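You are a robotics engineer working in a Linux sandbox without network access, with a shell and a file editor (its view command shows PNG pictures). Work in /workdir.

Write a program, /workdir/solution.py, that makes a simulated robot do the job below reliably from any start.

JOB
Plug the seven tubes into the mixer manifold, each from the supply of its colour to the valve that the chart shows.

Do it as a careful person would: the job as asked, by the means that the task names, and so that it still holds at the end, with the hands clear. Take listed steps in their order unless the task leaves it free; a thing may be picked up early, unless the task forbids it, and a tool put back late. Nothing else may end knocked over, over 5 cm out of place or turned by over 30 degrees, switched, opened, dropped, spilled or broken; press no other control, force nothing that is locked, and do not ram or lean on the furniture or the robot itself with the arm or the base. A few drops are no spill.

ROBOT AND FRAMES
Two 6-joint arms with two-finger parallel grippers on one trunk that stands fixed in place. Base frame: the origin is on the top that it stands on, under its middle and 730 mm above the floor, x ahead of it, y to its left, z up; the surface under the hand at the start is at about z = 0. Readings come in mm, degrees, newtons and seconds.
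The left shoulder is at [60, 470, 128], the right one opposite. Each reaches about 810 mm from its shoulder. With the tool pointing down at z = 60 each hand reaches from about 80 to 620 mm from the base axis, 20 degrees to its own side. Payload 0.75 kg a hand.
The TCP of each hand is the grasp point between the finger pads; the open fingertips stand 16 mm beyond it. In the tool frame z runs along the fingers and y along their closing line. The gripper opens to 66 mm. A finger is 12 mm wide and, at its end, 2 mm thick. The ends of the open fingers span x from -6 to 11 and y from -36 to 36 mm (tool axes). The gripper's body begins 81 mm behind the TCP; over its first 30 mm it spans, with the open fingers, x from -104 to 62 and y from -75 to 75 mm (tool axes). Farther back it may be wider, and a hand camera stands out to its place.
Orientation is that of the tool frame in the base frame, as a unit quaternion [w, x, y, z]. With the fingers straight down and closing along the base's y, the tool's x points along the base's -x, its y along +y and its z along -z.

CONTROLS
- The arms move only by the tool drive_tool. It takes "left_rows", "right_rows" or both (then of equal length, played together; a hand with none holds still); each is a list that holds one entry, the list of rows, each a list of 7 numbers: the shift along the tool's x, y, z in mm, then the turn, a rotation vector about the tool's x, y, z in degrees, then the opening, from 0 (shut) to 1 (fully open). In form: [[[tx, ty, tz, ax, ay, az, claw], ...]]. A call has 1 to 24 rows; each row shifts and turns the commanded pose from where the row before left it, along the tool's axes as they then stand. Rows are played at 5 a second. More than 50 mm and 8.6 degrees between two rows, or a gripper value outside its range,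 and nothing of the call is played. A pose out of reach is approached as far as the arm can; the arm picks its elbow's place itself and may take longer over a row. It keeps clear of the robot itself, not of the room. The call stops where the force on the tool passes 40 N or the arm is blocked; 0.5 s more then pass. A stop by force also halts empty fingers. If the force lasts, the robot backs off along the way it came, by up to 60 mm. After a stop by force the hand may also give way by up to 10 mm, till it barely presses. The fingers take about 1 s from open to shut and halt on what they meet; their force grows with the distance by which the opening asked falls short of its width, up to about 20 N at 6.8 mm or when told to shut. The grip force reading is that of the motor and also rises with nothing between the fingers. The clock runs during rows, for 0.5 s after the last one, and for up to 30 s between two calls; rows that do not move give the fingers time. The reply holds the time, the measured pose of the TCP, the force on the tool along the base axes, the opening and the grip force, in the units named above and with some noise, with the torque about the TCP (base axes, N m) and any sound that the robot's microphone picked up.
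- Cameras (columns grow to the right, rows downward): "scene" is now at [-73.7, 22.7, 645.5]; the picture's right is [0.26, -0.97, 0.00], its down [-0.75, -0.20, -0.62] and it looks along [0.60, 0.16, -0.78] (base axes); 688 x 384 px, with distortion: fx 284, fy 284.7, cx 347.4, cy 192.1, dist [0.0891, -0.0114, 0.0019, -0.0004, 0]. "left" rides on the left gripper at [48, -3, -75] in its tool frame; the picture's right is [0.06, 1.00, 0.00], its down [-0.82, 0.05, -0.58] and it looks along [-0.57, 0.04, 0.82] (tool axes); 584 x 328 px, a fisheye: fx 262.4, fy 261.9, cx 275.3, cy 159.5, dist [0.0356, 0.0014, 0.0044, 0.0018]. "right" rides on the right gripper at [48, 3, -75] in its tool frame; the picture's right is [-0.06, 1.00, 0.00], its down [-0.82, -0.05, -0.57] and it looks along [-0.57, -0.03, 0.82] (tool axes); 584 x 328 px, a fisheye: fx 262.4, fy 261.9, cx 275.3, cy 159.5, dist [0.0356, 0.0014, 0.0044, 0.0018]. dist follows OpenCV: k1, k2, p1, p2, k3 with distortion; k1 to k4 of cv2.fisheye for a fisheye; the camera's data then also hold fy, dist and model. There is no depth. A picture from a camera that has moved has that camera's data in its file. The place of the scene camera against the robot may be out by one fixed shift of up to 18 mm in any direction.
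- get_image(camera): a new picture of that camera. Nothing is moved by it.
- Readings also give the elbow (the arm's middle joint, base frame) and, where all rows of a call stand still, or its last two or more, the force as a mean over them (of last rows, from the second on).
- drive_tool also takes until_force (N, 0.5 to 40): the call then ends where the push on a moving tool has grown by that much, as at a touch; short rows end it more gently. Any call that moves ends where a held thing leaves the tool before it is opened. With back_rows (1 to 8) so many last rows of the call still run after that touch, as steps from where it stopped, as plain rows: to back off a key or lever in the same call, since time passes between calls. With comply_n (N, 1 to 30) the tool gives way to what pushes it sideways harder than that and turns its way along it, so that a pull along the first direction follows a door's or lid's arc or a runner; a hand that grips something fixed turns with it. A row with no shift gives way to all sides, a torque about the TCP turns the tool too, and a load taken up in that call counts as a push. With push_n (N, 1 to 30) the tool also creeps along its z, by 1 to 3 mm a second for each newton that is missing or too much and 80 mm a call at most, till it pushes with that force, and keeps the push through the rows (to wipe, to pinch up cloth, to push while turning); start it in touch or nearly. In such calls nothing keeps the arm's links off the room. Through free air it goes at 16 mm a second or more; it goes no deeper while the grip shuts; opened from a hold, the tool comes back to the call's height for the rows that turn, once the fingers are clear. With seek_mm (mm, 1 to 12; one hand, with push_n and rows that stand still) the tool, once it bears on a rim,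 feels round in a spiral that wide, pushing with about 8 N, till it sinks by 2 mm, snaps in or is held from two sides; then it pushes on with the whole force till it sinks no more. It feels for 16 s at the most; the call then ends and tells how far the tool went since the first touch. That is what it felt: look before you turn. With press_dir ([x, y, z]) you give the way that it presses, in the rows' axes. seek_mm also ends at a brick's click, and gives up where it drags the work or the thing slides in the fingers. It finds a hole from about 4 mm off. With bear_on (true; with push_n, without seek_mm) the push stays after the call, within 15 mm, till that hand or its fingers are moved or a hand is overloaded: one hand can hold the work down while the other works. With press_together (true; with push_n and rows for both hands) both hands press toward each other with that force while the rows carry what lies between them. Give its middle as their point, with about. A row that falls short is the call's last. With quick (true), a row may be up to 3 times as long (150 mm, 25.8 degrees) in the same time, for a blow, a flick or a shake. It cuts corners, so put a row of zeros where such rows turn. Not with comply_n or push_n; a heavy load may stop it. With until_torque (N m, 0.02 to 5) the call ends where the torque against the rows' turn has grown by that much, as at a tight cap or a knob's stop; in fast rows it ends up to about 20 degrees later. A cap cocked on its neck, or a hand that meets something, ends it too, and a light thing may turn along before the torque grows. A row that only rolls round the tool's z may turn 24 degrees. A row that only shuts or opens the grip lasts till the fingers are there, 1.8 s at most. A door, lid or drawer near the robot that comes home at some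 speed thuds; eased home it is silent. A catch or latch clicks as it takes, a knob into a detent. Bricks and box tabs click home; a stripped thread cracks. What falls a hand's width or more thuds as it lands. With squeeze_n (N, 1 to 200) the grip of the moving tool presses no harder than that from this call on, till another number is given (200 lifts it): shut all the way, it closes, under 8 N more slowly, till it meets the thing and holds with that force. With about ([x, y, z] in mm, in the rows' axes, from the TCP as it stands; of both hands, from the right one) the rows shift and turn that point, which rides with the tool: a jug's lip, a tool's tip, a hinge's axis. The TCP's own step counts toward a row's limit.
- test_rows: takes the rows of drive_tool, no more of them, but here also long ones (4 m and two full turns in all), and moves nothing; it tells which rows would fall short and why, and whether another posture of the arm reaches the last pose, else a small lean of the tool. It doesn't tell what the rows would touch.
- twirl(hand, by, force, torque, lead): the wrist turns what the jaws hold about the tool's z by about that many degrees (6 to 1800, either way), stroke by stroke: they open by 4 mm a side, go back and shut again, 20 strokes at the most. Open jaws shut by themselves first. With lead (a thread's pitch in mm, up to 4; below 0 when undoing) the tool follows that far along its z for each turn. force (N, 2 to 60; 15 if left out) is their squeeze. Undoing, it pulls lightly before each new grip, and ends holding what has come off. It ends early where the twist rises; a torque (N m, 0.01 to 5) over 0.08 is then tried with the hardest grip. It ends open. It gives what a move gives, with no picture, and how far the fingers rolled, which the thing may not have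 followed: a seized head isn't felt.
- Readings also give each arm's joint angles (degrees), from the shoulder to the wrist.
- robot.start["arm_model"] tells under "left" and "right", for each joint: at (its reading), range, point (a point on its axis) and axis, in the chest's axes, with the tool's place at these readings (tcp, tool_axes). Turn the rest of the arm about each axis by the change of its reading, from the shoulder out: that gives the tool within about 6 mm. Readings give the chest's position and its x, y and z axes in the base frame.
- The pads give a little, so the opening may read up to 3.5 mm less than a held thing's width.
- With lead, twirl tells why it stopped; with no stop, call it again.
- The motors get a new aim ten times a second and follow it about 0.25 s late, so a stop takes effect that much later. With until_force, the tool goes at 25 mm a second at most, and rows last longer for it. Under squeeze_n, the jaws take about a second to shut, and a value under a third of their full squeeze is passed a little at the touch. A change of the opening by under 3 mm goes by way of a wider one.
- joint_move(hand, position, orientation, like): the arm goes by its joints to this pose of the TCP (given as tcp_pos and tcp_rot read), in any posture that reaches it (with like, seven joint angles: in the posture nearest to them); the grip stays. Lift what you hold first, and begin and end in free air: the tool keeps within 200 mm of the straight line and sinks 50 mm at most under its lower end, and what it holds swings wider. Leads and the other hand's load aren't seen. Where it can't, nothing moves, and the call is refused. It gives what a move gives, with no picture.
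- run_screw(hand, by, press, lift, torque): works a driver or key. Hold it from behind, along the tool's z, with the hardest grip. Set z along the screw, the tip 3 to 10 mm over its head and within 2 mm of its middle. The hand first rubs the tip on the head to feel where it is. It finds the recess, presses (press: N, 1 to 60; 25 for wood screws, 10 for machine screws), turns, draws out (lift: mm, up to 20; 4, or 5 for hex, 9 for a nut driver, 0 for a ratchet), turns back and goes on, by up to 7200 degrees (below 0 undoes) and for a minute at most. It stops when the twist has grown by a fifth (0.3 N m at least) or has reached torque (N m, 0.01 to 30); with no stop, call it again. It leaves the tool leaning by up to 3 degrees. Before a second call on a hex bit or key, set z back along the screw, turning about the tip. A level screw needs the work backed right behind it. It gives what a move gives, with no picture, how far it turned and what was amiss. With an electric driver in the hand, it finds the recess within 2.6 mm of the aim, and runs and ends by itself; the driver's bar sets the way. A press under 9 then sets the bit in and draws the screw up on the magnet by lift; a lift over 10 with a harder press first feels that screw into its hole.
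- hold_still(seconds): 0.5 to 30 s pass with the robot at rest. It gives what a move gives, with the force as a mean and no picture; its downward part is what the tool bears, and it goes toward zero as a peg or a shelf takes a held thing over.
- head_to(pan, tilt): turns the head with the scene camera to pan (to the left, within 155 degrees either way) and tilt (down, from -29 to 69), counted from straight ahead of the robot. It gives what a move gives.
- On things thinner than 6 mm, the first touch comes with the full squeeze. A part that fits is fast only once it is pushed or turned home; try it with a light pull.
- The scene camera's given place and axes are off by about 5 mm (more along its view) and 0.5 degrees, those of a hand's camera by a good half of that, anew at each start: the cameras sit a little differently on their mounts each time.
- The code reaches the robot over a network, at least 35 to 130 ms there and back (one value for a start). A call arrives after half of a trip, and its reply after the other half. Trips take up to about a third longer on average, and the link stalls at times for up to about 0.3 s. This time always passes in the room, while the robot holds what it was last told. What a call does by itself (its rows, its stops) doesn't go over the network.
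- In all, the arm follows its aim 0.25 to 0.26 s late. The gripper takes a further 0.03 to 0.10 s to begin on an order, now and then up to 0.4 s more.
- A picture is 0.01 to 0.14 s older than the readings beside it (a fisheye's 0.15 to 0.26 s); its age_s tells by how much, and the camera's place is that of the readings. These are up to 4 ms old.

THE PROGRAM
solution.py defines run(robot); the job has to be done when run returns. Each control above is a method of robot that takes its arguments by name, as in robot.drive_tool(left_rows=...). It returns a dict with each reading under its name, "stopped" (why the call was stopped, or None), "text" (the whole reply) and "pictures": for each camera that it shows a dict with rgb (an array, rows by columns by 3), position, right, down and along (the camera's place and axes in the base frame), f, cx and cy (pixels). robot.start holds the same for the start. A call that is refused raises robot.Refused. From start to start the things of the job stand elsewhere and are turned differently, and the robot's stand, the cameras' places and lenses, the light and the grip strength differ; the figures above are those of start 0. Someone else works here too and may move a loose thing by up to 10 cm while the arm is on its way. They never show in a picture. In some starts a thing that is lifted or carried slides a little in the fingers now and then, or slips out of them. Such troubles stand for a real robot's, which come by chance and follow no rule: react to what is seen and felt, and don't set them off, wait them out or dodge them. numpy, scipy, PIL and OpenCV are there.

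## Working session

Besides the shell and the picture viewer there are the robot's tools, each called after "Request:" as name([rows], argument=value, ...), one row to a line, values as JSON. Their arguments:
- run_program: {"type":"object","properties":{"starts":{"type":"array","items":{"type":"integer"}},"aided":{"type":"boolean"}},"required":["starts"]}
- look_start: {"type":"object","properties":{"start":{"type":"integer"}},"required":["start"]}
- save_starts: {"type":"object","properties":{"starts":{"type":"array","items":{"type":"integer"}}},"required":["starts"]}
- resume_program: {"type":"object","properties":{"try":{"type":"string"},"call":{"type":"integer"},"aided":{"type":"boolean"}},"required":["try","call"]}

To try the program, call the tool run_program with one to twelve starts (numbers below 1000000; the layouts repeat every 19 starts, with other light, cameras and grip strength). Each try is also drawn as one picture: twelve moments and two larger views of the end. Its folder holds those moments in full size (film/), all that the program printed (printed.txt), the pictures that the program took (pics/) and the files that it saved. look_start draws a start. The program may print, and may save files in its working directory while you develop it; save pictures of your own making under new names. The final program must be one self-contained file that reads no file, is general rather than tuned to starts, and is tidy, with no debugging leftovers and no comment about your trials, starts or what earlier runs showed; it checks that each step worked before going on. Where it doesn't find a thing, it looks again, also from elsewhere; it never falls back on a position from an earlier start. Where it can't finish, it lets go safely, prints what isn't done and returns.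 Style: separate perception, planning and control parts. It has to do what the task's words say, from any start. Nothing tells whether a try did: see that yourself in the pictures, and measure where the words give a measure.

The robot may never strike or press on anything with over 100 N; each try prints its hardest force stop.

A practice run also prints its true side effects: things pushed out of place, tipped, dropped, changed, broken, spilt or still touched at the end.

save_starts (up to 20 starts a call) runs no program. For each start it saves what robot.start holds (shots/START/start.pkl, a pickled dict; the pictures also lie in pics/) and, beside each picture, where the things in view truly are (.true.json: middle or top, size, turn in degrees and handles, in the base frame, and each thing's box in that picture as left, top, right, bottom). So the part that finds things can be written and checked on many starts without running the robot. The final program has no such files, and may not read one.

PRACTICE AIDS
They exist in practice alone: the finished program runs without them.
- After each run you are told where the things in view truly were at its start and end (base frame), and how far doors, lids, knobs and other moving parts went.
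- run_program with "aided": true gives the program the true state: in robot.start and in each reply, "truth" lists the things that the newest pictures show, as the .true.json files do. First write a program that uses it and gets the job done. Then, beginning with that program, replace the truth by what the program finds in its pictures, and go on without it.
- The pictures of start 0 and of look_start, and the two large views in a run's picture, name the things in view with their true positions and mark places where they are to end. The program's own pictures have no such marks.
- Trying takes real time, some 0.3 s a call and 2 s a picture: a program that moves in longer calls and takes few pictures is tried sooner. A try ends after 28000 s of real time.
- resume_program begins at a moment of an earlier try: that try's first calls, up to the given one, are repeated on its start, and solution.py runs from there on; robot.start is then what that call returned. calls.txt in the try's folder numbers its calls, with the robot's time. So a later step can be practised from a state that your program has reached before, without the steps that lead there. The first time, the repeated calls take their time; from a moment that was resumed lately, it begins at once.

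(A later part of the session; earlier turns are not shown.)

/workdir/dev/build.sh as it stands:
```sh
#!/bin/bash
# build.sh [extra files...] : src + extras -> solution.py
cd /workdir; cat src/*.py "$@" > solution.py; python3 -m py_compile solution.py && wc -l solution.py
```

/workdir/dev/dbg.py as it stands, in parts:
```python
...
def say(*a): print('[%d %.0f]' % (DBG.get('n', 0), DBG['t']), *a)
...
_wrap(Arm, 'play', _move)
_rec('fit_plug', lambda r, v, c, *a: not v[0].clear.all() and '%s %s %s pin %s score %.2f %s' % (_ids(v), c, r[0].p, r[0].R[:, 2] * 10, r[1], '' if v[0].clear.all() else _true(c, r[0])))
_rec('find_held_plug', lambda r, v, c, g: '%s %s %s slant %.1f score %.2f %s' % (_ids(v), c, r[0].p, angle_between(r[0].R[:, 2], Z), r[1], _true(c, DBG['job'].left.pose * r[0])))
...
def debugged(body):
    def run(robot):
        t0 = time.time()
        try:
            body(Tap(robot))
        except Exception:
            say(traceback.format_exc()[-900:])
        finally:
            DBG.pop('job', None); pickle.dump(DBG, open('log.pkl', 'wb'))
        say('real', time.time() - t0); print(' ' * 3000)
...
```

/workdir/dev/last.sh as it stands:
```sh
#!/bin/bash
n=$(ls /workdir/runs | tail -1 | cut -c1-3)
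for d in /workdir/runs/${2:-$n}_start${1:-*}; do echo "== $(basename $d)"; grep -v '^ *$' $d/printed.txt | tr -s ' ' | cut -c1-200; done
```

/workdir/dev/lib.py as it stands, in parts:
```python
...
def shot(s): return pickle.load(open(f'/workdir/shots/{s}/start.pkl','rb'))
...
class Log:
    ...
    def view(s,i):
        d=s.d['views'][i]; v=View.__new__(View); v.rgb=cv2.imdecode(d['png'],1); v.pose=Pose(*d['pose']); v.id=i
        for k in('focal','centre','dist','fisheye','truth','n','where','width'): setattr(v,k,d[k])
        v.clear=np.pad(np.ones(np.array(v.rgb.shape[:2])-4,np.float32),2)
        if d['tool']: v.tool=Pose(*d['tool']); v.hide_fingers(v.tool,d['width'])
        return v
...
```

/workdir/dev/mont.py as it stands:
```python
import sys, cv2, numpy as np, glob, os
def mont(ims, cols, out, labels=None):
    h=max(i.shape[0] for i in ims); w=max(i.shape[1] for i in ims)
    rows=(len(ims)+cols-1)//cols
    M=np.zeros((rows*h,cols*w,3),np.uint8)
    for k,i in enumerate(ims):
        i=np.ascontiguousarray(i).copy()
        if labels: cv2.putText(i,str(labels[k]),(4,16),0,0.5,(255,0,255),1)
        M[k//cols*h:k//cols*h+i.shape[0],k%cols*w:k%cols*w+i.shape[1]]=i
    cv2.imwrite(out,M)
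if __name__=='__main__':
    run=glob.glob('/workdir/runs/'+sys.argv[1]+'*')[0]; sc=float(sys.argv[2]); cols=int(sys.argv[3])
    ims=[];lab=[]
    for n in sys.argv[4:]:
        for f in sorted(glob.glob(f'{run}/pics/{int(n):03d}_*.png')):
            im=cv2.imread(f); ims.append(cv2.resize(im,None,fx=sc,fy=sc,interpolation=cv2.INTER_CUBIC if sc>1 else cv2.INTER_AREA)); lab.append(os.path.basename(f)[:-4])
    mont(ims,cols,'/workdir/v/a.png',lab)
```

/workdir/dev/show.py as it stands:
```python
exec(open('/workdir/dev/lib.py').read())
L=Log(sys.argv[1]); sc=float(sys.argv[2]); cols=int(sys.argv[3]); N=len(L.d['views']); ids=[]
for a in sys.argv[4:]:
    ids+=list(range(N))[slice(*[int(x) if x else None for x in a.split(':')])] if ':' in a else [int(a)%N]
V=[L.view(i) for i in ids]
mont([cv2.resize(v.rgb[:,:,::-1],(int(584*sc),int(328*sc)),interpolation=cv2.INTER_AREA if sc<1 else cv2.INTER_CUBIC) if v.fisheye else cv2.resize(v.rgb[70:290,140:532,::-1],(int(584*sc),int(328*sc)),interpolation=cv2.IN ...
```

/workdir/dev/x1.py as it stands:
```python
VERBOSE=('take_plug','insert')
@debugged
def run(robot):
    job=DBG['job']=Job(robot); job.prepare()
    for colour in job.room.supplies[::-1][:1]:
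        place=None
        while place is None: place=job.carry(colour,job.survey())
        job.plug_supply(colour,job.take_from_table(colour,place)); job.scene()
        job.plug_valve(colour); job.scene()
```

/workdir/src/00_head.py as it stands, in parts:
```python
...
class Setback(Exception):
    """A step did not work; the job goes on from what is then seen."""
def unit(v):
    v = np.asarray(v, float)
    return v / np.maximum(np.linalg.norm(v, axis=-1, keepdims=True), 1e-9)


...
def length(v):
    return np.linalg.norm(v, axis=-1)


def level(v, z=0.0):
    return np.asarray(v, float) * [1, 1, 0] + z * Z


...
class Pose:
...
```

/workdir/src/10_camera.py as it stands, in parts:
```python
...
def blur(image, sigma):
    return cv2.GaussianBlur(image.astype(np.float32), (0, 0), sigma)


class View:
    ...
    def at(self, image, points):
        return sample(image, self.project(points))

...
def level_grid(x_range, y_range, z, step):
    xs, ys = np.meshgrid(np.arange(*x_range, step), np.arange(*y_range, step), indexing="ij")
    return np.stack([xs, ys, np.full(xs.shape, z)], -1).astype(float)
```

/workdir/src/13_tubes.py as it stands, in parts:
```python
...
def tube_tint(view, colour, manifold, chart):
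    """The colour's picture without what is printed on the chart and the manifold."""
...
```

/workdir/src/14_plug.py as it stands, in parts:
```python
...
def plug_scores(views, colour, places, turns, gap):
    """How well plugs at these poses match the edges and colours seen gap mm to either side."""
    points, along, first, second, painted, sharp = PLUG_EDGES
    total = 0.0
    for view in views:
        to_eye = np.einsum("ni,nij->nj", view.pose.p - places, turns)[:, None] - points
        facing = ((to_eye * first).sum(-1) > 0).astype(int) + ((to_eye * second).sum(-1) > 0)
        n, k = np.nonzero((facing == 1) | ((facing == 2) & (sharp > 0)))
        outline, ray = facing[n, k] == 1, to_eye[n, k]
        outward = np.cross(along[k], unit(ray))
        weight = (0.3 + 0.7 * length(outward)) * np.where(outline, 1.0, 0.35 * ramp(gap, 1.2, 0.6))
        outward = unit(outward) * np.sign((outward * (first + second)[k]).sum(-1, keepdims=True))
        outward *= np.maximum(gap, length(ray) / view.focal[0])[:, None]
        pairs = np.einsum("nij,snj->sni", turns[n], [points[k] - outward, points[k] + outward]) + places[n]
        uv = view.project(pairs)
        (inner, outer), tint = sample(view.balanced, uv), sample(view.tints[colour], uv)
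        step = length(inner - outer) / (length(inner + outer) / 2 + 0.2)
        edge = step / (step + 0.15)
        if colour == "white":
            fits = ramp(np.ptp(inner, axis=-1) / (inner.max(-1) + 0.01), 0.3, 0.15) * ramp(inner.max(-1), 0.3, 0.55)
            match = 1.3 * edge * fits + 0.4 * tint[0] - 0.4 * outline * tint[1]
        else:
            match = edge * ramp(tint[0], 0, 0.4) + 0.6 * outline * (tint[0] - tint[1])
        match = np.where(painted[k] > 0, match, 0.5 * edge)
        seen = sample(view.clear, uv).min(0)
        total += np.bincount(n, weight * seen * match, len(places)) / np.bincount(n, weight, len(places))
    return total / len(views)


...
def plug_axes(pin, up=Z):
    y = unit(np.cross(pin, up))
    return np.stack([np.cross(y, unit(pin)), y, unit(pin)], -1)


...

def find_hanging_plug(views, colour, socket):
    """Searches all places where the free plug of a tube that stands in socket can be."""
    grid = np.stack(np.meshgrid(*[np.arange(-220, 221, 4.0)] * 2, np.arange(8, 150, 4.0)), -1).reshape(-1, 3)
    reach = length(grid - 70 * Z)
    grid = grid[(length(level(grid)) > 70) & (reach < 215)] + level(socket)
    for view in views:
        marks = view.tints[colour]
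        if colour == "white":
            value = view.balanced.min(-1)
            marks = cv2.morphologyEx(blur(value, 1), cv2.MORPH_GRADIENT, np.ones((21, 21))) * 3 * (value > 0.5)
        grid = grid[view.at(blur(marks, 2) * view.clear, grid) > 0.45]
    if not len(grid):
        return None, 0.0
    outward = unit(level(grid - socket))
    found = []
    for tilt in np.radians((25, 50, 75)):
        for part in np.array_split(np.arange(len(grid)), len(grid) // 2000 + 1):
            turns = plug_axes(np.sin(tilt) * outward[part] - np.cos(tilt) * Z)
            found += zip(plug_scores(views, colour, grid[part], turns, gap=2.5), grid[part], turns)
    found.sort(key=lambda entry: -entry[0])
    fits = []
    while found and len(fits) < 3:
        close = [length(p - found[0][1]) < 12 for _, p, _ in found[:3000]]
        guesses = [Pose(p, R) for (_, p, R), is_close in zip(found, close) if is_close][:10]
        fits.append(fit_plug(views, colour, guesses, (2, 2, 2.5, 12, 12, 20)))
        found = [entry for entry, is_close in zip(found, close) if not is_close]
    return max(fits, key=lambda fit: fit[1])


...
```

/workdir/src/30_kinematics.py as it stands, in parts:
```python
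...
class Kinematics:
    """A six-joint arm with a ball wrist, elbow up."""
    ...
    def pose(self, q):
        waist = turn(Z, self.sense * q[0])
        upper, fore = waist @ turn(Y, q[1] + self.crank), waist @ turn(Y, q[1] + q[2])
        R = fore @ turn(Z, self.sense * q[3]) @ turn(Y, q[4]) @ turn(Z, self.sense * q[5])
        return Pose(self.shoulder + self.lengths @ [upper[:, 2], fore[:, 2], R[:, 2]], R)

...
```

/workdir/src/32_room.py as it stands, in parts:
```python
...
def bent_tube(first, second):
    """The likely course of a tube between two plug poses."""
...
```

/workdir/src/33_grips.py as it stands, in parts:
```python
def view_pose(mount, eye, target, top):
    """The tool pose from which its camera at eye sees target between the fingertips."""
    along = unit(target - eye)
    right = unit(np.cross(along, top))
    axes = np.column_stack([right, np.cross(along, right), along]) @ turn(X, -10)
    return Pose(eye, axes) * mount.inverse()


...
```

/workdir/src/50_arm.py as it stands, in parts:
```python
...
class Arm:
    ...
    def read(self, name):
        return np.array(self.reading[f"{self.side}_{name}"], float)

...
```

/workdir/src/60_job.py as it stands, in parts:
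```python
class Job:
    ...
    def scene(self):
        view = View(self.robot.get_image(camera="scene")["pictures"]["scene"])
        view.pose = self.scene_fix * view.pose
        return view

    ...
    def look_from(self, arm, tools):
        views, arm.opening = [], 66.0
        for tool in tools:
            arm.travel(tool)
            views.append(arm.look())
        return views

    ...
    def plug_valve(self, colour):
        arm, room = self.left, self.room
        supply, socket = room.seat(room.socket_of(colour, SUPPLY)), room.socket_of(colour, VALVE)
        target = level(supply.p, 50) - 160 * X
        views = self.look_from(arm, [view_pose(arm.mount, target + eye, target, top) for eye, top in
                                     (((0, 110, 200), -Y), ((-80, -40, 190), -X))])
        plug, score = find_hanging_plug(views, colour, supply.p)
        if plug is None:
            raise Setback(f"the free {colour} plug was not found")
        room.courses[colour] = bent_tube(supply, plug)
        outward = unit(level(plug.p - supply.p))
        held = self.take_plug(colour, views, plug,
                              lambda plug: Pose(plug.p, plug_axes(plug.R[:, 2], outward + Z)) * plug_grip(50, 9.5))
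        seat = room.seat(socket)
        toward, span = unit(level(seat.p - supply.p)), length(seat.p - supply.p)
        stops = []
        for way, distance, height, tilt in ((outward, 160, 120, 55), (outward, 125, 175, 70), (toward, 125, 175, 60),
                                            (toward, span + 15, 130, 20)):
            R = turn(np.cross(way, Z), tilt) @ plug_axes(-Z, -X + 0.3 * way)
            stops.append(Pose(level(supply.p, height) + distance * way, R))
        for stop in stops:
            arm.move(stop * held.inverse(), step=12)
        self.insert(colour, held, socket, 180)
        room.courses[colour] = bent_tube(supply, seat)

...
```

```bash
cd /workdir && dev/last.sh | sed -n '/plan_tube_grip/,$p'
```

```text
[40 77] plan_tube_grip red score 37 grip [541.8 448. 17. ] z [ 0. 0. -10.] release [191. 135.6 22. ] over 120
[54 102] fit_plug [16, 17] red [198.6 253.3 7.7] pin [ 0.6 10. 0.3] score 0.83 
[55 106] l [194.1 182.5 65.5] err [-0.1 1.3 0.3] F [-1.2 4. 0.5] w 37.8
[56 107] l [196. 213.3 40.1] err [1.3 0.4 0.3] F [ 0.7 -4.9 -1.2] w 37.8
[57 107] fit_plug [16, 17, 18] red [198.2 253.3 7.8] pin [ 0.5 10. 0. ] score 0.81 
[58 109] l [197.3 236.9 21.6] err [ 0.2 0.4 -0.1] F [ 0.5 -3.7 -1.9] w 28.1
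[59 111] l [197.7 244.4 15. ] err [ 0.4 -1.6 2.7] F [ 0.5 -6.8 1.6] w 28.1
[60 112] l [197.7 244.4 15. ] err [0.9 0.3 2.7] F [ 0.2 -2.2 0.5] w 13.7
[61 112] find_held_plug [19] red [ 1.3 -0. 13.4] slant 41.0 score 0.55 
[66 125] l [444.4 68.7 110.9] err [-1.8 -0.3 0.5] F [ 1. -0.5 1.6] w 13.7
[67 125] track_manifold (20, '[-0.1 0. -0.3] [-0.1 0.1 0.1]')
[67 125] find_held_plug [20] red [ 0. -0.1 15.5] slant 41.4 score 0.60 
[68 127] l [444.5 69.4 84.1] err [0.4 1.1 0.9] F [0. 0.1 1.2] w 13.7
[69 127] track_manifold (21, '[ 0.2 0.2 -0.1] [0. 0. 0.]')
[69 127] find_held_plug [21] red [-0.4 -0. 16.3] slant 42.0 score 0.63 
[70 128] l [444.9 69.9 78.8] err [ 0.2 -0.6 0.2] F [ 0.7 -0.8 0.9] w 13.7
[71 129] l [444.9 69.9 74.8] err [ 0.2 -0.4 -0.1] F [ 0.7 -0.1 1.7] w 13.7
[72 130] l [444.9 69.9 72.8] err [-0.4 0.2 -0.4] F [ 0.8 -1.5 1.2] w 13.7
[73 131] l [444.9 69.9 71.8] err [ 0.8 -1.2 0.7] F [-4.1 2. 0.2] w 13.7
[74 132] l [444.9 69.9 71.3] err [-0.3 0.4 -1.2] F [ 4.1 -2.6 -1.4] w 13.7
[75 133] l [444.9 70. 62.8] err [-0.1 -0.3 2.3] F [-0.1 -1.3 3.2] w 13.7
[76 134] l [444.9 70. 62. ] err [-0. -1. 0.4] F [-0.1 -0.7 4.2] w 13.7
[77 134] l [444.9 70. 59.4] err [-0.2 -0.6 -1.1] F [ 0.7 -2.3 6.6] w 13.7
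[78 135] heard: snap
[78 135] l [444.9 70. 55.3] err [-0.4 -0.2 -1. ] F [ 1.9 -3.1 9.2] w 13.7
[79 136] l [444.5 69.8 54.3] err [-0. -0.2 -0.9] F [-1.3 1.4 4.7] w 13.7
[80 138] l [444.5 69.8 54.3] err [-0.4 -0.2 -0.9] F [-1.7 0.8 -1.4] w 27.7
[81 139] l [445.1 109.7 99. ] err [-0.3 0.2 -1.7] F [ 4.5 -3.2 -1.4] w 27.7
[86 146] fit_plug [23, 24] red [587.9 59.3 73. ] pin [ 7.2 -0.3 -7. ] score 0.78 
[86 146] fit_plug [23, 24] red [597.7 57.3 70. ] pin [ 4.5 0.4 -8.9] score 0.77 
[86 146] fit_plug [23, 24] red [602.1 57.8 66.4] pin [ 9.5 -2.8 -1.6] score 0.76 
[86 146] find_hanging_plug az 360 dist 143 z 73 score 0.78 
[87 151] l [595.2 61. 163. ] err [-86.8 66. -37.6] F [-2.5 1. -0.4] w 37.8
[89 152] da plug: Pose(plug.p, plug_axes(plug.R[:, 2], outward + Z)) * plug_grip(50, 9.5))
 File "solution.py", line 1217, in take_plug
 arm.move(grip.shifted(-40 * grip.R[:, 2]), rest=1)
 ~~~~~~~~^^^^^^^^^^^^^^^^^^^^^^^^^^^^^^^^^^^^^^^^^^
 File "solution.py", line 1016, in move
 return self.follow([pose for a, b in zip(stops, stops[1:]) for pose in straight_path(self.model, a, b, step)], rest)
 ~~~~~~~~~~~^^^^^^^^^^^^^^^^^^^^^^^^^^^^^^^^^^^^^^^^^^^^^^^^^^^^^^^^^^^^^^^^^^^^^^^^^^^^^^^^^^^^^^^^^^^^^^^^^^
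 File "solution.py", line 1012, in follow
 return self.play(aims + aims[-1:] * rest)
 ~~~~~~~~~^^^^^^^^^^^^^^^^^^^^^^^^^
 File "solution.py", line 1326, in g
 r = f(*a, **k); after(r, *a, **k); return r
 File "solution.py", line 990, in play
 raise Setback(f"the {self.side} arm fell short: {why}")
<run_path>.Setback: the left arm fell short: out of reach
[89 152] real 162.03067064285278
```

```bash
cd /workdir && python3 dev/show.py 013_start0 0.8 3 19:25
```

```text
(no output)
```

View /workdir/v/a.png

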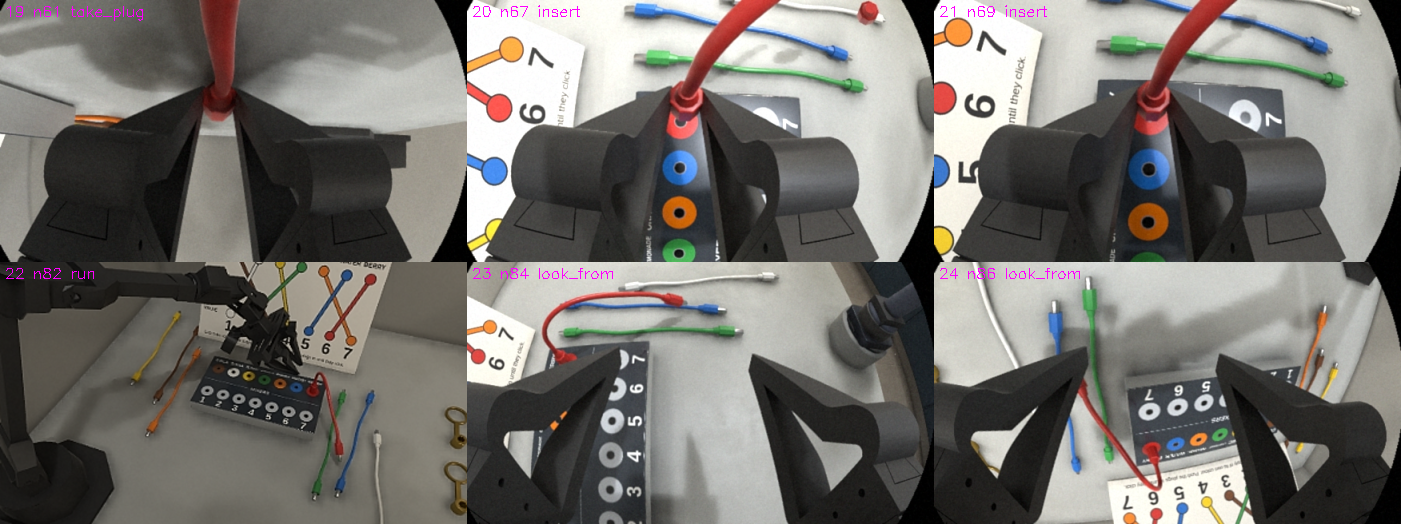

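View /workdir/runs/013_start0/film.png

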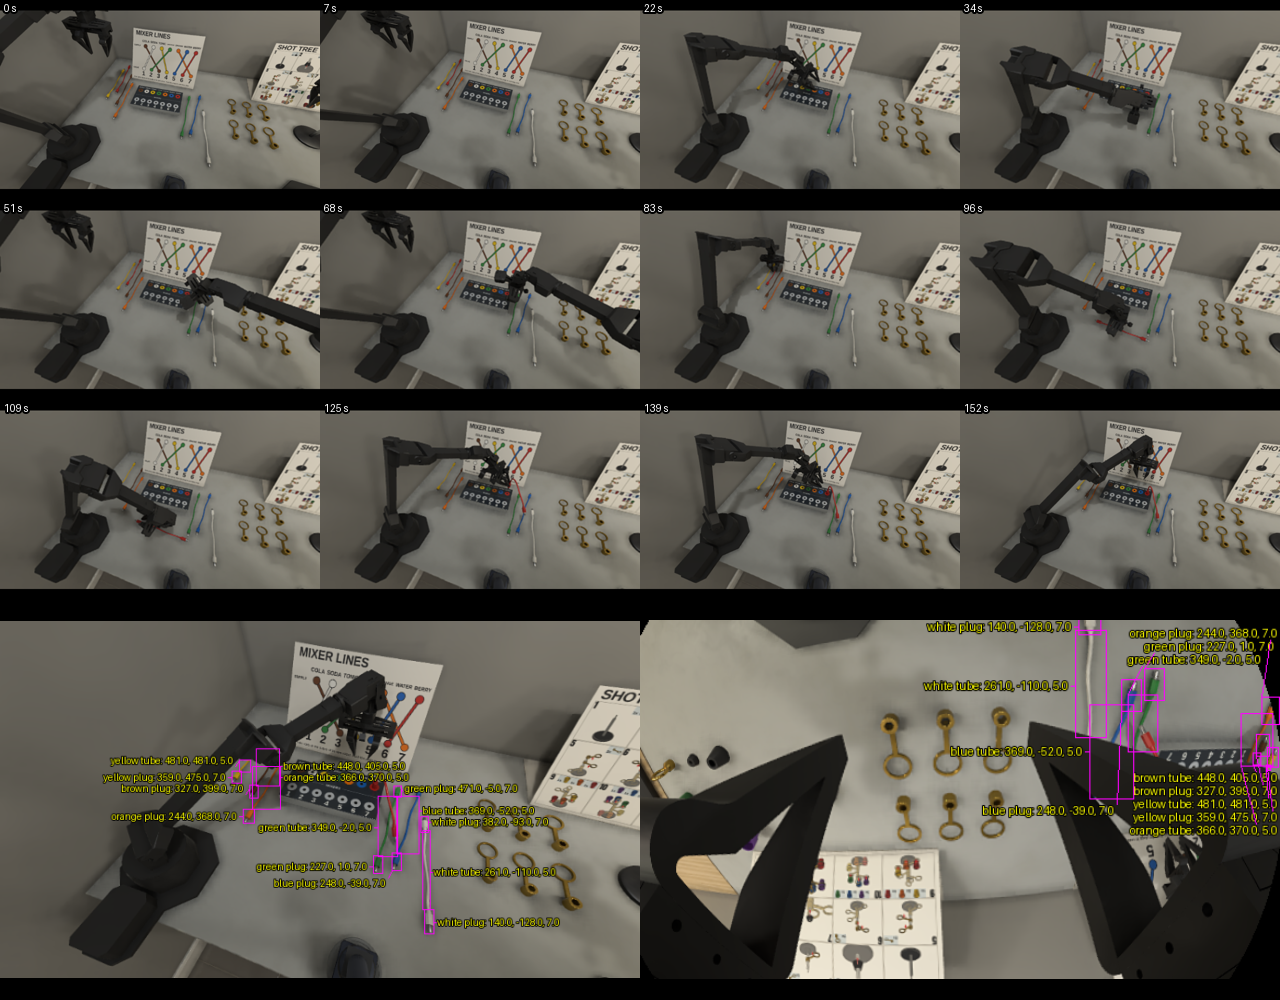

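```bash
cd /workdir && python3 - <<'E'
s=open('src/14_plug.py').read()
a=s.index('def find_hanging_plug'); b=s.index('    for view in views:\n        marks')
s=s[:a]+'''def spot_hanging_plug(view, colour, supply, manifold, chart):
    """Roughly where the scene picture shows the free plug of a tube that stands in its supply."""
    grid = level_grid((-210, 211), (-210, 211), 40, 2.0).reshape(-1, 3)
    doubt = np.abs(length(level(grid)) - 165)
    grid, doubt = grid[doubt < 55] + level(supply), doubt[doubt < 55]
    marks = view.at(blur(tube_tint(view, colour, manifold, chart), 2.0), grid) - 0.002 * doubt
    return grid[marks.argmax()] if marks.max() > 0.2 else None


def find_hanging_plug(views, colour, socket, spot):
    """Searches the space round spot for a plug that points down and away from the socket."""
    grid = np.stack(np.meshgrid(*[np.arange(-56, 57, 3.0)] * 2, np.arange(8, 110, 3.0)), -1).reshape(-1, 3) + level(spot)
'''+s[b:]
open('src/14_plug.py','w').write(s)
s=open('src/60_job.py').read()
a=s.index('        target = level(supply.p, 50)'); b=s.index('        if plug is None:\n            raise Setback(f"the free')
s=s[:a]+'''        spot = spot_hanging_plug(self.scene(), colour, supply.p, room.manifold, room.chart)
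        if spot is None:
            raise Setback(f"the free {colour} plug was not spotted")
        outward = unit(level(spot - supply.p))
        room.courses[colour] = bent_tube(supply, Pose(spot, plug_axes(outward - Z)))
        eyes = [spot + 180 * Z + 20 * outward + aside * np.cross(Z, outward) for aside in (-50, 50)]
        views = self.look_from(arm, [view_pose(arm.mount, eye, spot, -outward) for eye in eyes])
        plug, score = find_hanging_plug(views, colour, supply.p, spot)
'''+s[b:]
open('src/60_job.py','w').write(s)
s=open('dev/dbg.py').read()
s=s.replace("say(traceback.format_exc()[-900:])","say([(f.name, f.lineno) for f in traceback.extract_tb(e.__traceback__) if f.name != 'g'][2:], repr(e))").replace("except Exception:","except Exception as e:")
s=s.replace("not v[0].clear.all() and","not v[0].clear.all() and not any(f.name == 'find_hanging_plug' for f in traceback.extract_stack()) and")
open('dev/dbg.py','w').write(s)
s=open('dev/x1.py').read().replace("[:1]","[:3]").replace("('take_plug','insert')","()"); open('dev/x1.py','w').write(s)
E
dev/build.sh dev/dbg.py dev/x1.py
```

```text
1409 solution.py
```

Request:
run_program(starts=[0,1,3,5], aided=true)

```text
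start 0: the program ran to its end; ended at 432 s after 282 calls; force stops 0; side effects: none; picture: runs/014_start0/film.png
truly, at the start (base frame, mm): brown tube middle [448.0, 405.0, 5.0]; brown plug middle [327.0, 399.0, 7.0], turned 94.0 degrees; brown plug middle [570.0, 409.0, 7.0], turned 91.0 degrees; white tube middle [261.0, -110.0, 5.0]; white plug middle [140.0, -128.0, 7.0], turned 98.0 degrees; white plug middle [382.0, -93.0, 7.0], turned 98.0 degrees; yellow tube middle [481.0, 481.0, 5.0]; yellow plug middle [359.0, 475.0, 7.0], turned 93.0 degrees; yellow plug middle [603.0, 487.0, 7.0], turned 93.0 degrees; green tube middle [349.0, -2.0, 5.0]; green plug middle [227.0, 1.0, 7.0], turned 89.0 degrees; green plug middle [471.0, -5.0, 7.0], turned 89.0 degrees; orange tube middle [366.0, 370.0, 5.0]; orange plug middle [244.0, 368.0, 7.0], turned 91.0 degrees; orange plug middle [488.0, 373.0, 7.0], turned 91.0 degrees; blue tube middle [369.0, -52.0, 5.0]
truly, at the end (base frame, mm): brown tube middle [448.0, 405.0, 5.0]; brown plug middle [327.0, 399.0, 7.0], turned 94.0 degrees; brown plug middle [570.0, 409.0, 7.0], turned 91.0 degrees; white tube middle [261.0, -110.0, 5.0]; white plug middle [140.0, -128.0, 7.0], turned 98.0 degrees; white plug middle [382.0, -93.0, 7.0], turned 98.0 degrees; yellow tube middle [481.0, 481.0, 5.0]; yellow plug middle [359.0, 475.0, 7.0], turned 93.0 degrees; yellow plug middle [603.0, 487.0, 7.0], turned 93.0 degrees; green tube middle [349.0, -2.0, 5.0]; green plug middle [227.0, 1.0, 7.0], turned 89.0 degrees; green plug middle [471.0, -5.0, 7.0], turned 89.0 degrees; orange tube middle [405.0, 99.0, 105.0]; orange plug middle [371.0, 60.0, 40.0], turned -178.0 degrees; orange plug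 middle [440.0, 137.0, 40.0], turned 2.0 degrees; blue tube middle [402.0, 114.0, 104.0]

start 1: the program ran to its end; ended at 304 s after 176 calls; force stops 0; side effects: mx tube water is still touched; mx tube berry is still touched; picture: runs/014_start1/film.png
truly, at the start (base frame, mm): brown tube middle [455.0, 437.0, 5.0]; brown plug middle [335.0, 417.0, 7.0], turned 98.0 degrees; brown plug middle [575.0, 462.0, 7.0], turned 102.0 degrees; white tube middle [505.0, -88.0, 5.0]; white plug middle [386.0, -116.0, 7.0], turned 101.0 degrees; white plug middle [621.0, -52.0, 7.0], turned 109.0 degrees; yellow tube middle [294.0, 508.0, 6.0]; yellow plug middle [214.0, 416.0, 7.0], turned 140.0 degrees; yellow plug middle [381.0, 593.0, 7.0], turned 133.0 degrees; green tube middle [324.0, -5.0, 5.0]; green plug middle [209.0, -44.0, 7.0], turned 111.0 degrees; green plug middle [442.0, 27.0, 7.0], turned 103.0 degrees; orange tube middle [304.0, 340.0, 5.0]; orange plug middle [189.0, 302.0, 7.0], turned 108.0 degrees; orange plug middle [420.0, 379.0, 7.0], turned 108.0 degrees; blue tube middle [409.0, -25.0, 5.0]
truly, at the end (base frame, mm): brown tube middle [455.0, 437.0, 5.0]; brown plug middle [335.0, 417.0, 7.0], turned 98.0 degrees; brown plug middle [575.0, 462.0, 7.0], turned 102.0 degrees; white tube middle [505.0, -88.0, 5.0]; white plug middle [386.0, -116.0, 7.0], turned 101.0 degrees; white plug middle [621.0, -52.0, 7.0], turned 109.0 degrees; yellow tube middle [294.0, 508.0, 6.0]; yellow plug middle [214.0, 416.0, 7.0], turned 140.0 degrees; yellow plug middle [381.0, 593.0, 7.0], turned 133.0 degrees; green tube middle [324.0, -5.0, 5.0]; green plug middle [209.0, -44.0, 7.0], turned 111.0 degrees; green plug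 middle [442.0, 27.0, 7.0], turned 103.0 degrees; orange tube middle [304.0, 340.0, 5.0]; orange plug middle [189.0, 302.0, 7.0], turned 108.0 degrees; orange plug middle [420.0, 379.0, 7.0], turned 108.0 degrees; blue tube middle [411.0, 42.0, 80.0]

start 3: the program ran to its end; ended at 98 s after 51 calls; force stops 0; side effects: none; picture: runs/014_start3/film.png
truly, at the start (base frame, mm): brown tube middle [302.0, 408.0, 5.0]; brown plug middle [181.0, 394.0, 7.0], turned 97.0 degrees; brown plug middle [424.0, 422.0, 7.0], turned 97.0 degrees; white tube middle [412.0, -128.0, 5.0]; white plug middle [297.0, -168.0, 7.0], turned 109.0 degrees; white plug middle [527.0, -87.0, 7.0], turned 109.0 degrees; yellow tube middle [307.0, 505.0, 5.0]; yellow plug middle [186.0, 494.0, 7.0], turned 95.0 degrees; yellow plug middle [428.0, 519.0, 7.0], turned 97.0 degrees; green tube middle [279.0, 23.0, 5.0]; green plug middle [160.0, 47.0, 7.0], turned 78.0 degrees; green plug middle [399.0, -2.0, 7.0], turned 78.0 degrees; orange tube middle [366.0, 357.0, 5.0]; orange plug middle [246.0, 335.0, 7.0], turned 100.0 degrees; orange plug middle [486.0, 379.0, 7.0], turned 100.0 degrees; blue tube middle [351.0, -54.0, 5.0]
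truly, at the end (base frame, mm): brown tube middle [302.0, 408.0, 5.0]; brown plug middle [181.0, 394.0, 7.0], turned 97.0 degrees; brown plug middle [424.0, 422.0, 7.0], turned 97.0 degrees; white tube middle [412.0, -128.0, 5.0]; white plug middle [297.0, -168.0, 7.0], turned 109.0 degrees; white plug middle [527.0, -87.0, 7.0], turned 109.0 degrees; yellow tube middle [307.0, 505.0, 5.0]; yellow plug middle [186.0, 494.0, 7.0], turned 95.0 degrees; green tube middle [279.0, 21.0, 5.0]; green plug middle [158.0, 37.0, 7.0], turned 85.0 degrees; green plug middle [399.0, -2.0, 7.0], turned 78.0 degrees; orange tube middle [366.0, 357.0, 5.0]; orange plug middle [246.0, 335.0, 7.0], turned 100.0 degrees; orange plug middle [486.0, 379.0, 7.0], turned 100.0 degrees; blue tube middle [351.0, -54.0, 5.0]; blue plug middle [230.0, -69.0, 7.0], turned 97.0 degrees

start 5: the program ran to its end; ended at 88 s after 47 calls; force stops 0; side effects: mx tube berry is still touched; picture: runs/014_start5/film.png
truly, at the start (base frame, mm): brown tube middle [194.0, 357.0, 6.0]; brown plug middle [82.0, 309.0, 7.0], turned 115.0 degrees; brown plug middle [310.0, 397.0, 7.0], turned 109.0 degrees; white tube middle [284.0, -105.0, 5.0]; white plug middle [162.0, -110.0, 7.0], turned 92.0 degrees; white plug middle [406.0, -101.0, 7.0], turned 92.0 degrees; yellow tube middle [322.0, 554.0, 5.0]; yellow plug middle [201.0, 569.0, 7.0], turned 83.0 degrees; yellow plug middle [443.0, 539.0, 7.0], turned 83.0 degrees; green tube middle [238.0, 20.0, 5.0]; green plug middle [116.0, 35.0, 7.0], turned 83.0 degrees; green plug middle [359.0, 6.0, 7.0], turned 83.0 degrees; orange tube middle [206.0, 354.0, 9.0]; orange plug middle [84.0, 346.0, 8.0], turned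 95.0 degrees; orange plug middle [328.0, 357.0, 8.0], turned 90.0 degrees; blue tube middle [281.0, -41.0, 5.0]
truly, at the end (base frame, mm): brown tube middle [194.0, 357.0, 6.0]; brown plug middle [82.0, 309.0, 7.0], turned 115.0 degrees; brown plug middle [310.0, 397.0, 7.0], turned 109.0 degrees; white tube middle [284.0, -105.0, 5.0]; white plug middle [162.0, -110.0, 7.0], turned 92.0 degrees; white plug middle [406.0, -101.0, 7.0], turned 92.0 degrees; yellow tube middle [322.0, 554.0, 5.0]; yellow plug middle [201.0, 569.0, 7.0], turned 83.0 degrees; yellow plug middle [443.0, 539.0, 7.0], turned 83.0 degrees; green tube middle [238.0, 20.0, 5.0]; green plug middle [116.0, 35.0, 7.0], turned 83.0 degrees; green plug middle [359.0, 6.0, 7.0], turned 83.0 degrees; orange tube middle [206.0, 354.0, 9.0]; orange plug middle [84.0, 346.0, 8.0], turned 95.0 degrees; orange plug middle [328.0, 357.0, 8.0], turned 90.0 degrees; blue tube middle [281.0, -41.0, 5.0]
```

```bash
cd /workdir; dev/last.sh | grep -v -e track_man -e ' cal '
```

```text
== 014_start0
[40 76] lies_on ('brown', 'red', False)
[40 76] lies_on ('yellow', 'red', False)
[40 76] lies_on ('orange', 'red', False)
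[40 76] plan_tube_grip red score 36 grip [542. 447.8 17. ] z [ 0. 0. -10.] release [191.1 135.5 22. ] over 120
[54 100] fit_plug [16, 17] red [199. 253.7 7.9] pin [ 0.7 10. 0.3] score 0.84 
[57 105] fit_plug [16, 17, 18] red [198.8 253.8 7.9] pin [ 0.7 10. 0.3] score 0.82 
[61 109] find_held_plug [19] red [ 0.4 0.1 14.3] slant 41.7 score 0.56 
[67 122] find_held_plug [20] red [-0.5 0.2 16. ] slant 41.9 score 0.63 
[69 124] find_held_plug [21] red [-1.1 0.1 16.9] slant 42.9 score 0.63 
[78 132] heard: snap
[88 149] find_hanging_plug az 193 dist 161 z 47 score 0.84 
[91 153] fit_plug [24, 25, 26] red [287.3 21.9 47.2] pin [-7.1 -1.6 -6.9] score 0.83 
[95 158] find_held_plug [27] red [0. 0.3 9.8] slant 49.7 score 0.48 
[101 168] find_held_plug [28] red [-0.7 0.4 9.8] slant 52.2 score 0.61 
[103 169] find_held_plug [29] red [-0.7 0.3 9.9] slant 52.1 score 0.66 
[111 177] heard: snap
[122 193] lies_on ('white', 'blue', False)
[122 193] lies_on ('green', 'blue', False)
[122 193] plan_tube_grip blue score 28 grip [383.5 -58.4 17.9] z [-2.6 2.4 -9.4] release [184.6 123.5 22.8] over 126
[138 228] fit_plug [34, 35] blue [198.3 257. 7.2] pin [ 0.9 10. -0.1] score 0.80 
[142 237] fit_plug [34, 35, 36] blue [198.2 256.9 7.9] pin [ 0.9 10. 0.1] score 0.81 
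[146 242] find_held_plug [37] blue [-0.5 0.3 15.8] slant 41.8 score 0.53 
[152 255] find_held_plug [38] blue [-1.3 0.1 17.2] slant 45.1 score 0.59 
[154 257] find_held_plug [39] blue [-1.7 0.1 17.5] slant 43.9 score 0.56 
[164 266] heard: snap
[174 283] find_hanging_plug az 181 dist 159 z 51 score 0.81 
[177 288] fit_plug [42, 43, 44] blue [283.9 95.1 51.1] pin [-7.3 0.1 -6.8] score 0.79 
[181 293] find_held_plug [45] blue [-1.4 0.2 9.6] slant 51.8 score 0.47 
[187 302] find_held_plug [46] blue [-1.5 0.3 9.6] slant 51.4 score 0.62 
[189 304] find_held_plug [47] blue [-1.5 0.3 9.6] slant 51.4 score 0.67 
[196 311] heard: snap
[207 328] lies_on ('brown', 'orange', False)
[207 328] plan_tube_grip orange score 37 grip [375. 368.4 17. ] z [ 0. 0. -10.] release [190.5 135.7 22. ] over 120
[221 350] fit_plug [52, 53] orange [195.8 251.9 8.7] pin [ 0.6 10. 0.3] score 0.76 err [ 3. -1.1 0.8] tilt 91/93
[224 355] fit_plug [52, 53, 54] orange [195.3 251.6 8.3] pin [ 0.5 10. 0.5] score 0.75 err [ 2.5 -1.4 0.5] tilt 93/93
[228 359] find_held_plug [55] orange [-1.1 0.3 16.8] slant 40.3 score 0.55 err [ 3.2 1. -0. ] tilt 92/92
[234 372] find_held_plug [56] orange [-1.1 0.1 17.5] slant 41.8 score 0.61 err [ 2.5 -3.8 -2. ] tilt 2/1
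[236 374] find_held_plug [57] orange [-1.7 0. 17.6] slant 41.8 score 0.57 err [ 2.1 -3. -2.2] tilt 0/0
[244 381] heard: snap
[254 398] find_hanging_plug az 179 dist 163 z 47 score 0.77 err [ 2. -2. 1.1] tilt 46/46
[257 403] fit_plug [60, 61, 62] orange [279.3 136.8 47. ] pin [-7.2 0.2 -7. ] score 0.78 err [ 2.2 -2.1 0.9] tilt 46/46
[261 408] find_held_plug [63] orange [-1.2 0.2 10.9] slant 49.2 score 0.48 err [ 1.9 -1.6 -0.6] tilt 45/46
[267 418] find_held_plug [64] orange [-1.2 0.2 11. ] slant 53.0 score 0.60 err [ 2. -2.5 -0. ] tilt 4/5
[269 419] find_held_plug [65] orange [-1.6 0.2 11.4] slant 53.3 score 0.64 err [ 1.9 -2.8 -1.2] tilt 0/1
[278 428] heard: snap
[282 432] real 484.82958030700684
== 014_start1
[40 78] lies_on ('brown', 'red', False)
[40 78] lies_on ('yellow', 'red', False)
[40 78] lies_on ('orange', 'red', False)
[40 78] plan_tube_grip red score 36 grip [298.6 491. 19.1] z [ 0. 0. -10.] release [182.2 122.5 22. ] over 126
[55 113] fit_plug [16, 17] red [166.9 238.7 7.2] pin [-1.3 9.9 -0.1] score 0.72 
[59 122] fit_plug [16, 17, 18] red [166.8 238.6 7. ] pin [-1.2 9.9 -0.1] score 0.74 
[63 127] find_held_plug [19] red [ 0. 0. 15.] slant 43.6 score 0.51 
[69 140] find_held_plug [20] red [-0.8 0. 16.4] slant 44.0 score 0.62 
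[71 142] find_held_plug [21] red [-1.2 0.1 17.3] slant 44.2 score 0.62 
[80 151] heard: snap
[90 168] find_hanging_plug az 205 dist 161 z 50 score 0.78 
[93 173] fit_plug [24, 25, 26] red [230. -1.6 49.4] pin [-6.5 -2.9 -7. ] score 0.76 
[97 178] find_held_plug [27] red [0.9 0.3 6.1] slant 43.9 score 0.46 
[103 188] find_held_plug [28] red [0.5 0.1 7.9] slant 51.2 score 0.51 
[105 190] find_held_plug [29] red [-0.9 0.2 8.4] slant 52.3 score 0.60 
[115 200] heard: snap
[127 221] lies_on ('white', 'blue', False)
[127 221] lies_on ('green', 'blue', False)
[127 221] plan_tube_grip blue score 27 grip [389.3 -35. 17.9] z [-2.9 1.9 -9.4] release [174.2 134.2 22.8] over 138
[142 253] fit_plug [34, 35] blue [171.9 236.2 7.9] pin [-0.1 10. -0.1] score 0.75 
[146 262] fit_plug [34, 35, 36] blue [171.9 236.3 7.8] pin [-0.1 10. -0. ] score 0.75 
[150 267] find_held_plug [37] blue [ 0.4 -0. 14.8] slant 42.9 score 0.50 
[156 280] find_held_plug [38] blue [-0.2 0.1 15.5] slant 47.6 score 0.58 
[158 282] find_held_plug [39] blue [-0.2 0.1 15.4] slant 48.1 score 0.58 
[168 292] heard: snap
[176 304] [('plug_valve', 1266), ('look_from', 1163), ('travel', 1027), ('follow', 1019), ('play', 997)] Setback('the left arm fell short: out of reach')
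[176 304] real 325.7766020298004
== 014_start3
[38 74] lies_on ('brown', 'red', False)
[38 74] lies_on ('yellow', 'red', False)
[38 74] plan_tube_grip red score 37 grip [411.3 476.3 17. ] z [ 0. 0. -10.] release [141. 173.5 22. ] over 120
[51 98] [('take_from_table', 1210), ('look_along', 1158), ('look_from', 1163), ('travel', 1027), ('follow', 1019), ('play', 997)] Setback('the left arm fell short: stopped in row 5 (left hand): the ar
[51 98] real 90.57969450950623
== 014_start5
[41 75] plan_tube_grip red score 37 grip [422.9 453.4 17. ] z [ 0. 0. -10.] release [119.8 159.3 22. ] over 120
[47 88] [('carry', 1198), ('move', 1023), ('follow', 1019), ('play', 997)] Setback('the left arm fell short: stopped in row 13 (left hand): the arm was blocked (upper arm on something outside); the co
[47 88] real 83.3025209903717
```

```bash
cd /workdir && grep -h Setback runs/014_start*/printed.txt | sed 's/.*Setback//'; python3 - <<'E'
exec(open('/workdir/dev/lib.py').read())
for s in (1,3,5):
    L=Log(f'014_start{s}'); K=Kinematics(shot(s),'left')
    for m in L.d['moves'][-2:]: print(s,m[1],m[3],K.pose(m[3]).p,K.pose(m[3]).R[:,2])
ims=[cv2.imread(sorted(glob.glob(f'runs/014_start{s}/film/*'))[-1]) for s in (0,1,3,5)]
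print(ims[0].shape)
mont(ims,2,'v/a.png',['0','1','3','5'])
E
```

```text
('the left arm fell short: out of reach')
('the left arm fell short: stopped in row 5 (left hand): the arm was blocked (upper arm on something outside); the commanded pose is now the measured one')
('the left arm fell short: stopped in row 13 (left hand): the arm was blocked (upper arm on something outside); the commanded pose is now the measured one')
1 170 [ 34.05  19.25 114.29  69.39  37.66  65.29] [375.2 119.1  45. ] [ 0.03 -0.71 -0.7 ]
1 171 [ 28.25  10.71 117.69  62.27  44.36  69.21] [372.3 161.9  85.9] [ 0.02 -0.71 -0.7 ]
3 48 [ 74.58  -3.14 122.8   -1.54  60.42 151.85] [145.2 178.7  82.8] [ 0.02  0.01 -1.  ]
3 49 [ 55.75 -12.3  119.82  30.85  61.93 112.65] [167.9 151.  171. ] [-0.25 -0.44 -0.86]
5 45 [  1.78  13.94 115.14  -1.58  54.45  13.64] [410.7 463.6  16.5] [-0.06  0.02 -1.  ]
5 46 [  2.09   2.66 102.79  -1.12  77.7   12.92] [411.5 461.  145.7] [-0.05  0.02 -1.  ]
(400, 640, 3)
```

View /workdir/v/a.png

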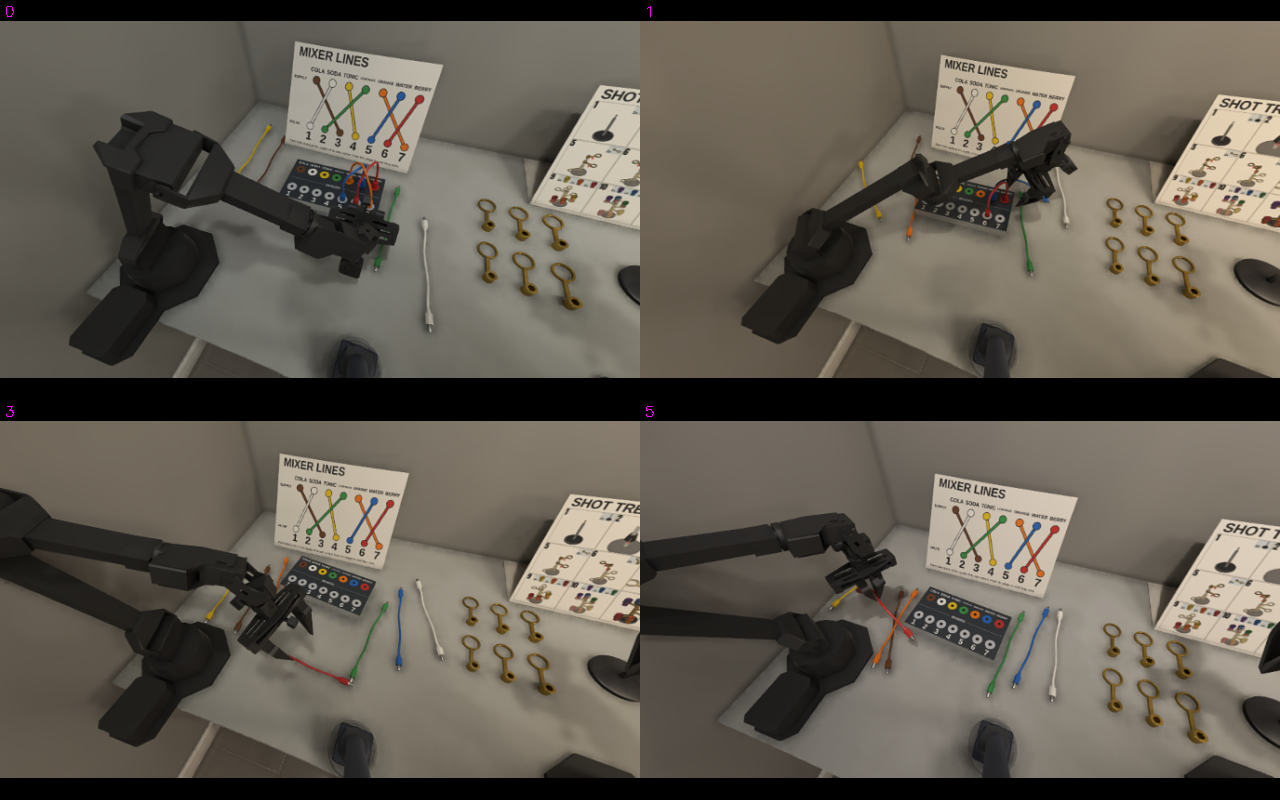

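```bash
cd /workdir && python3 dev/show.py 014_start1 0.8 3 16 20 22 34 38 41
```

```text
(no output)
```

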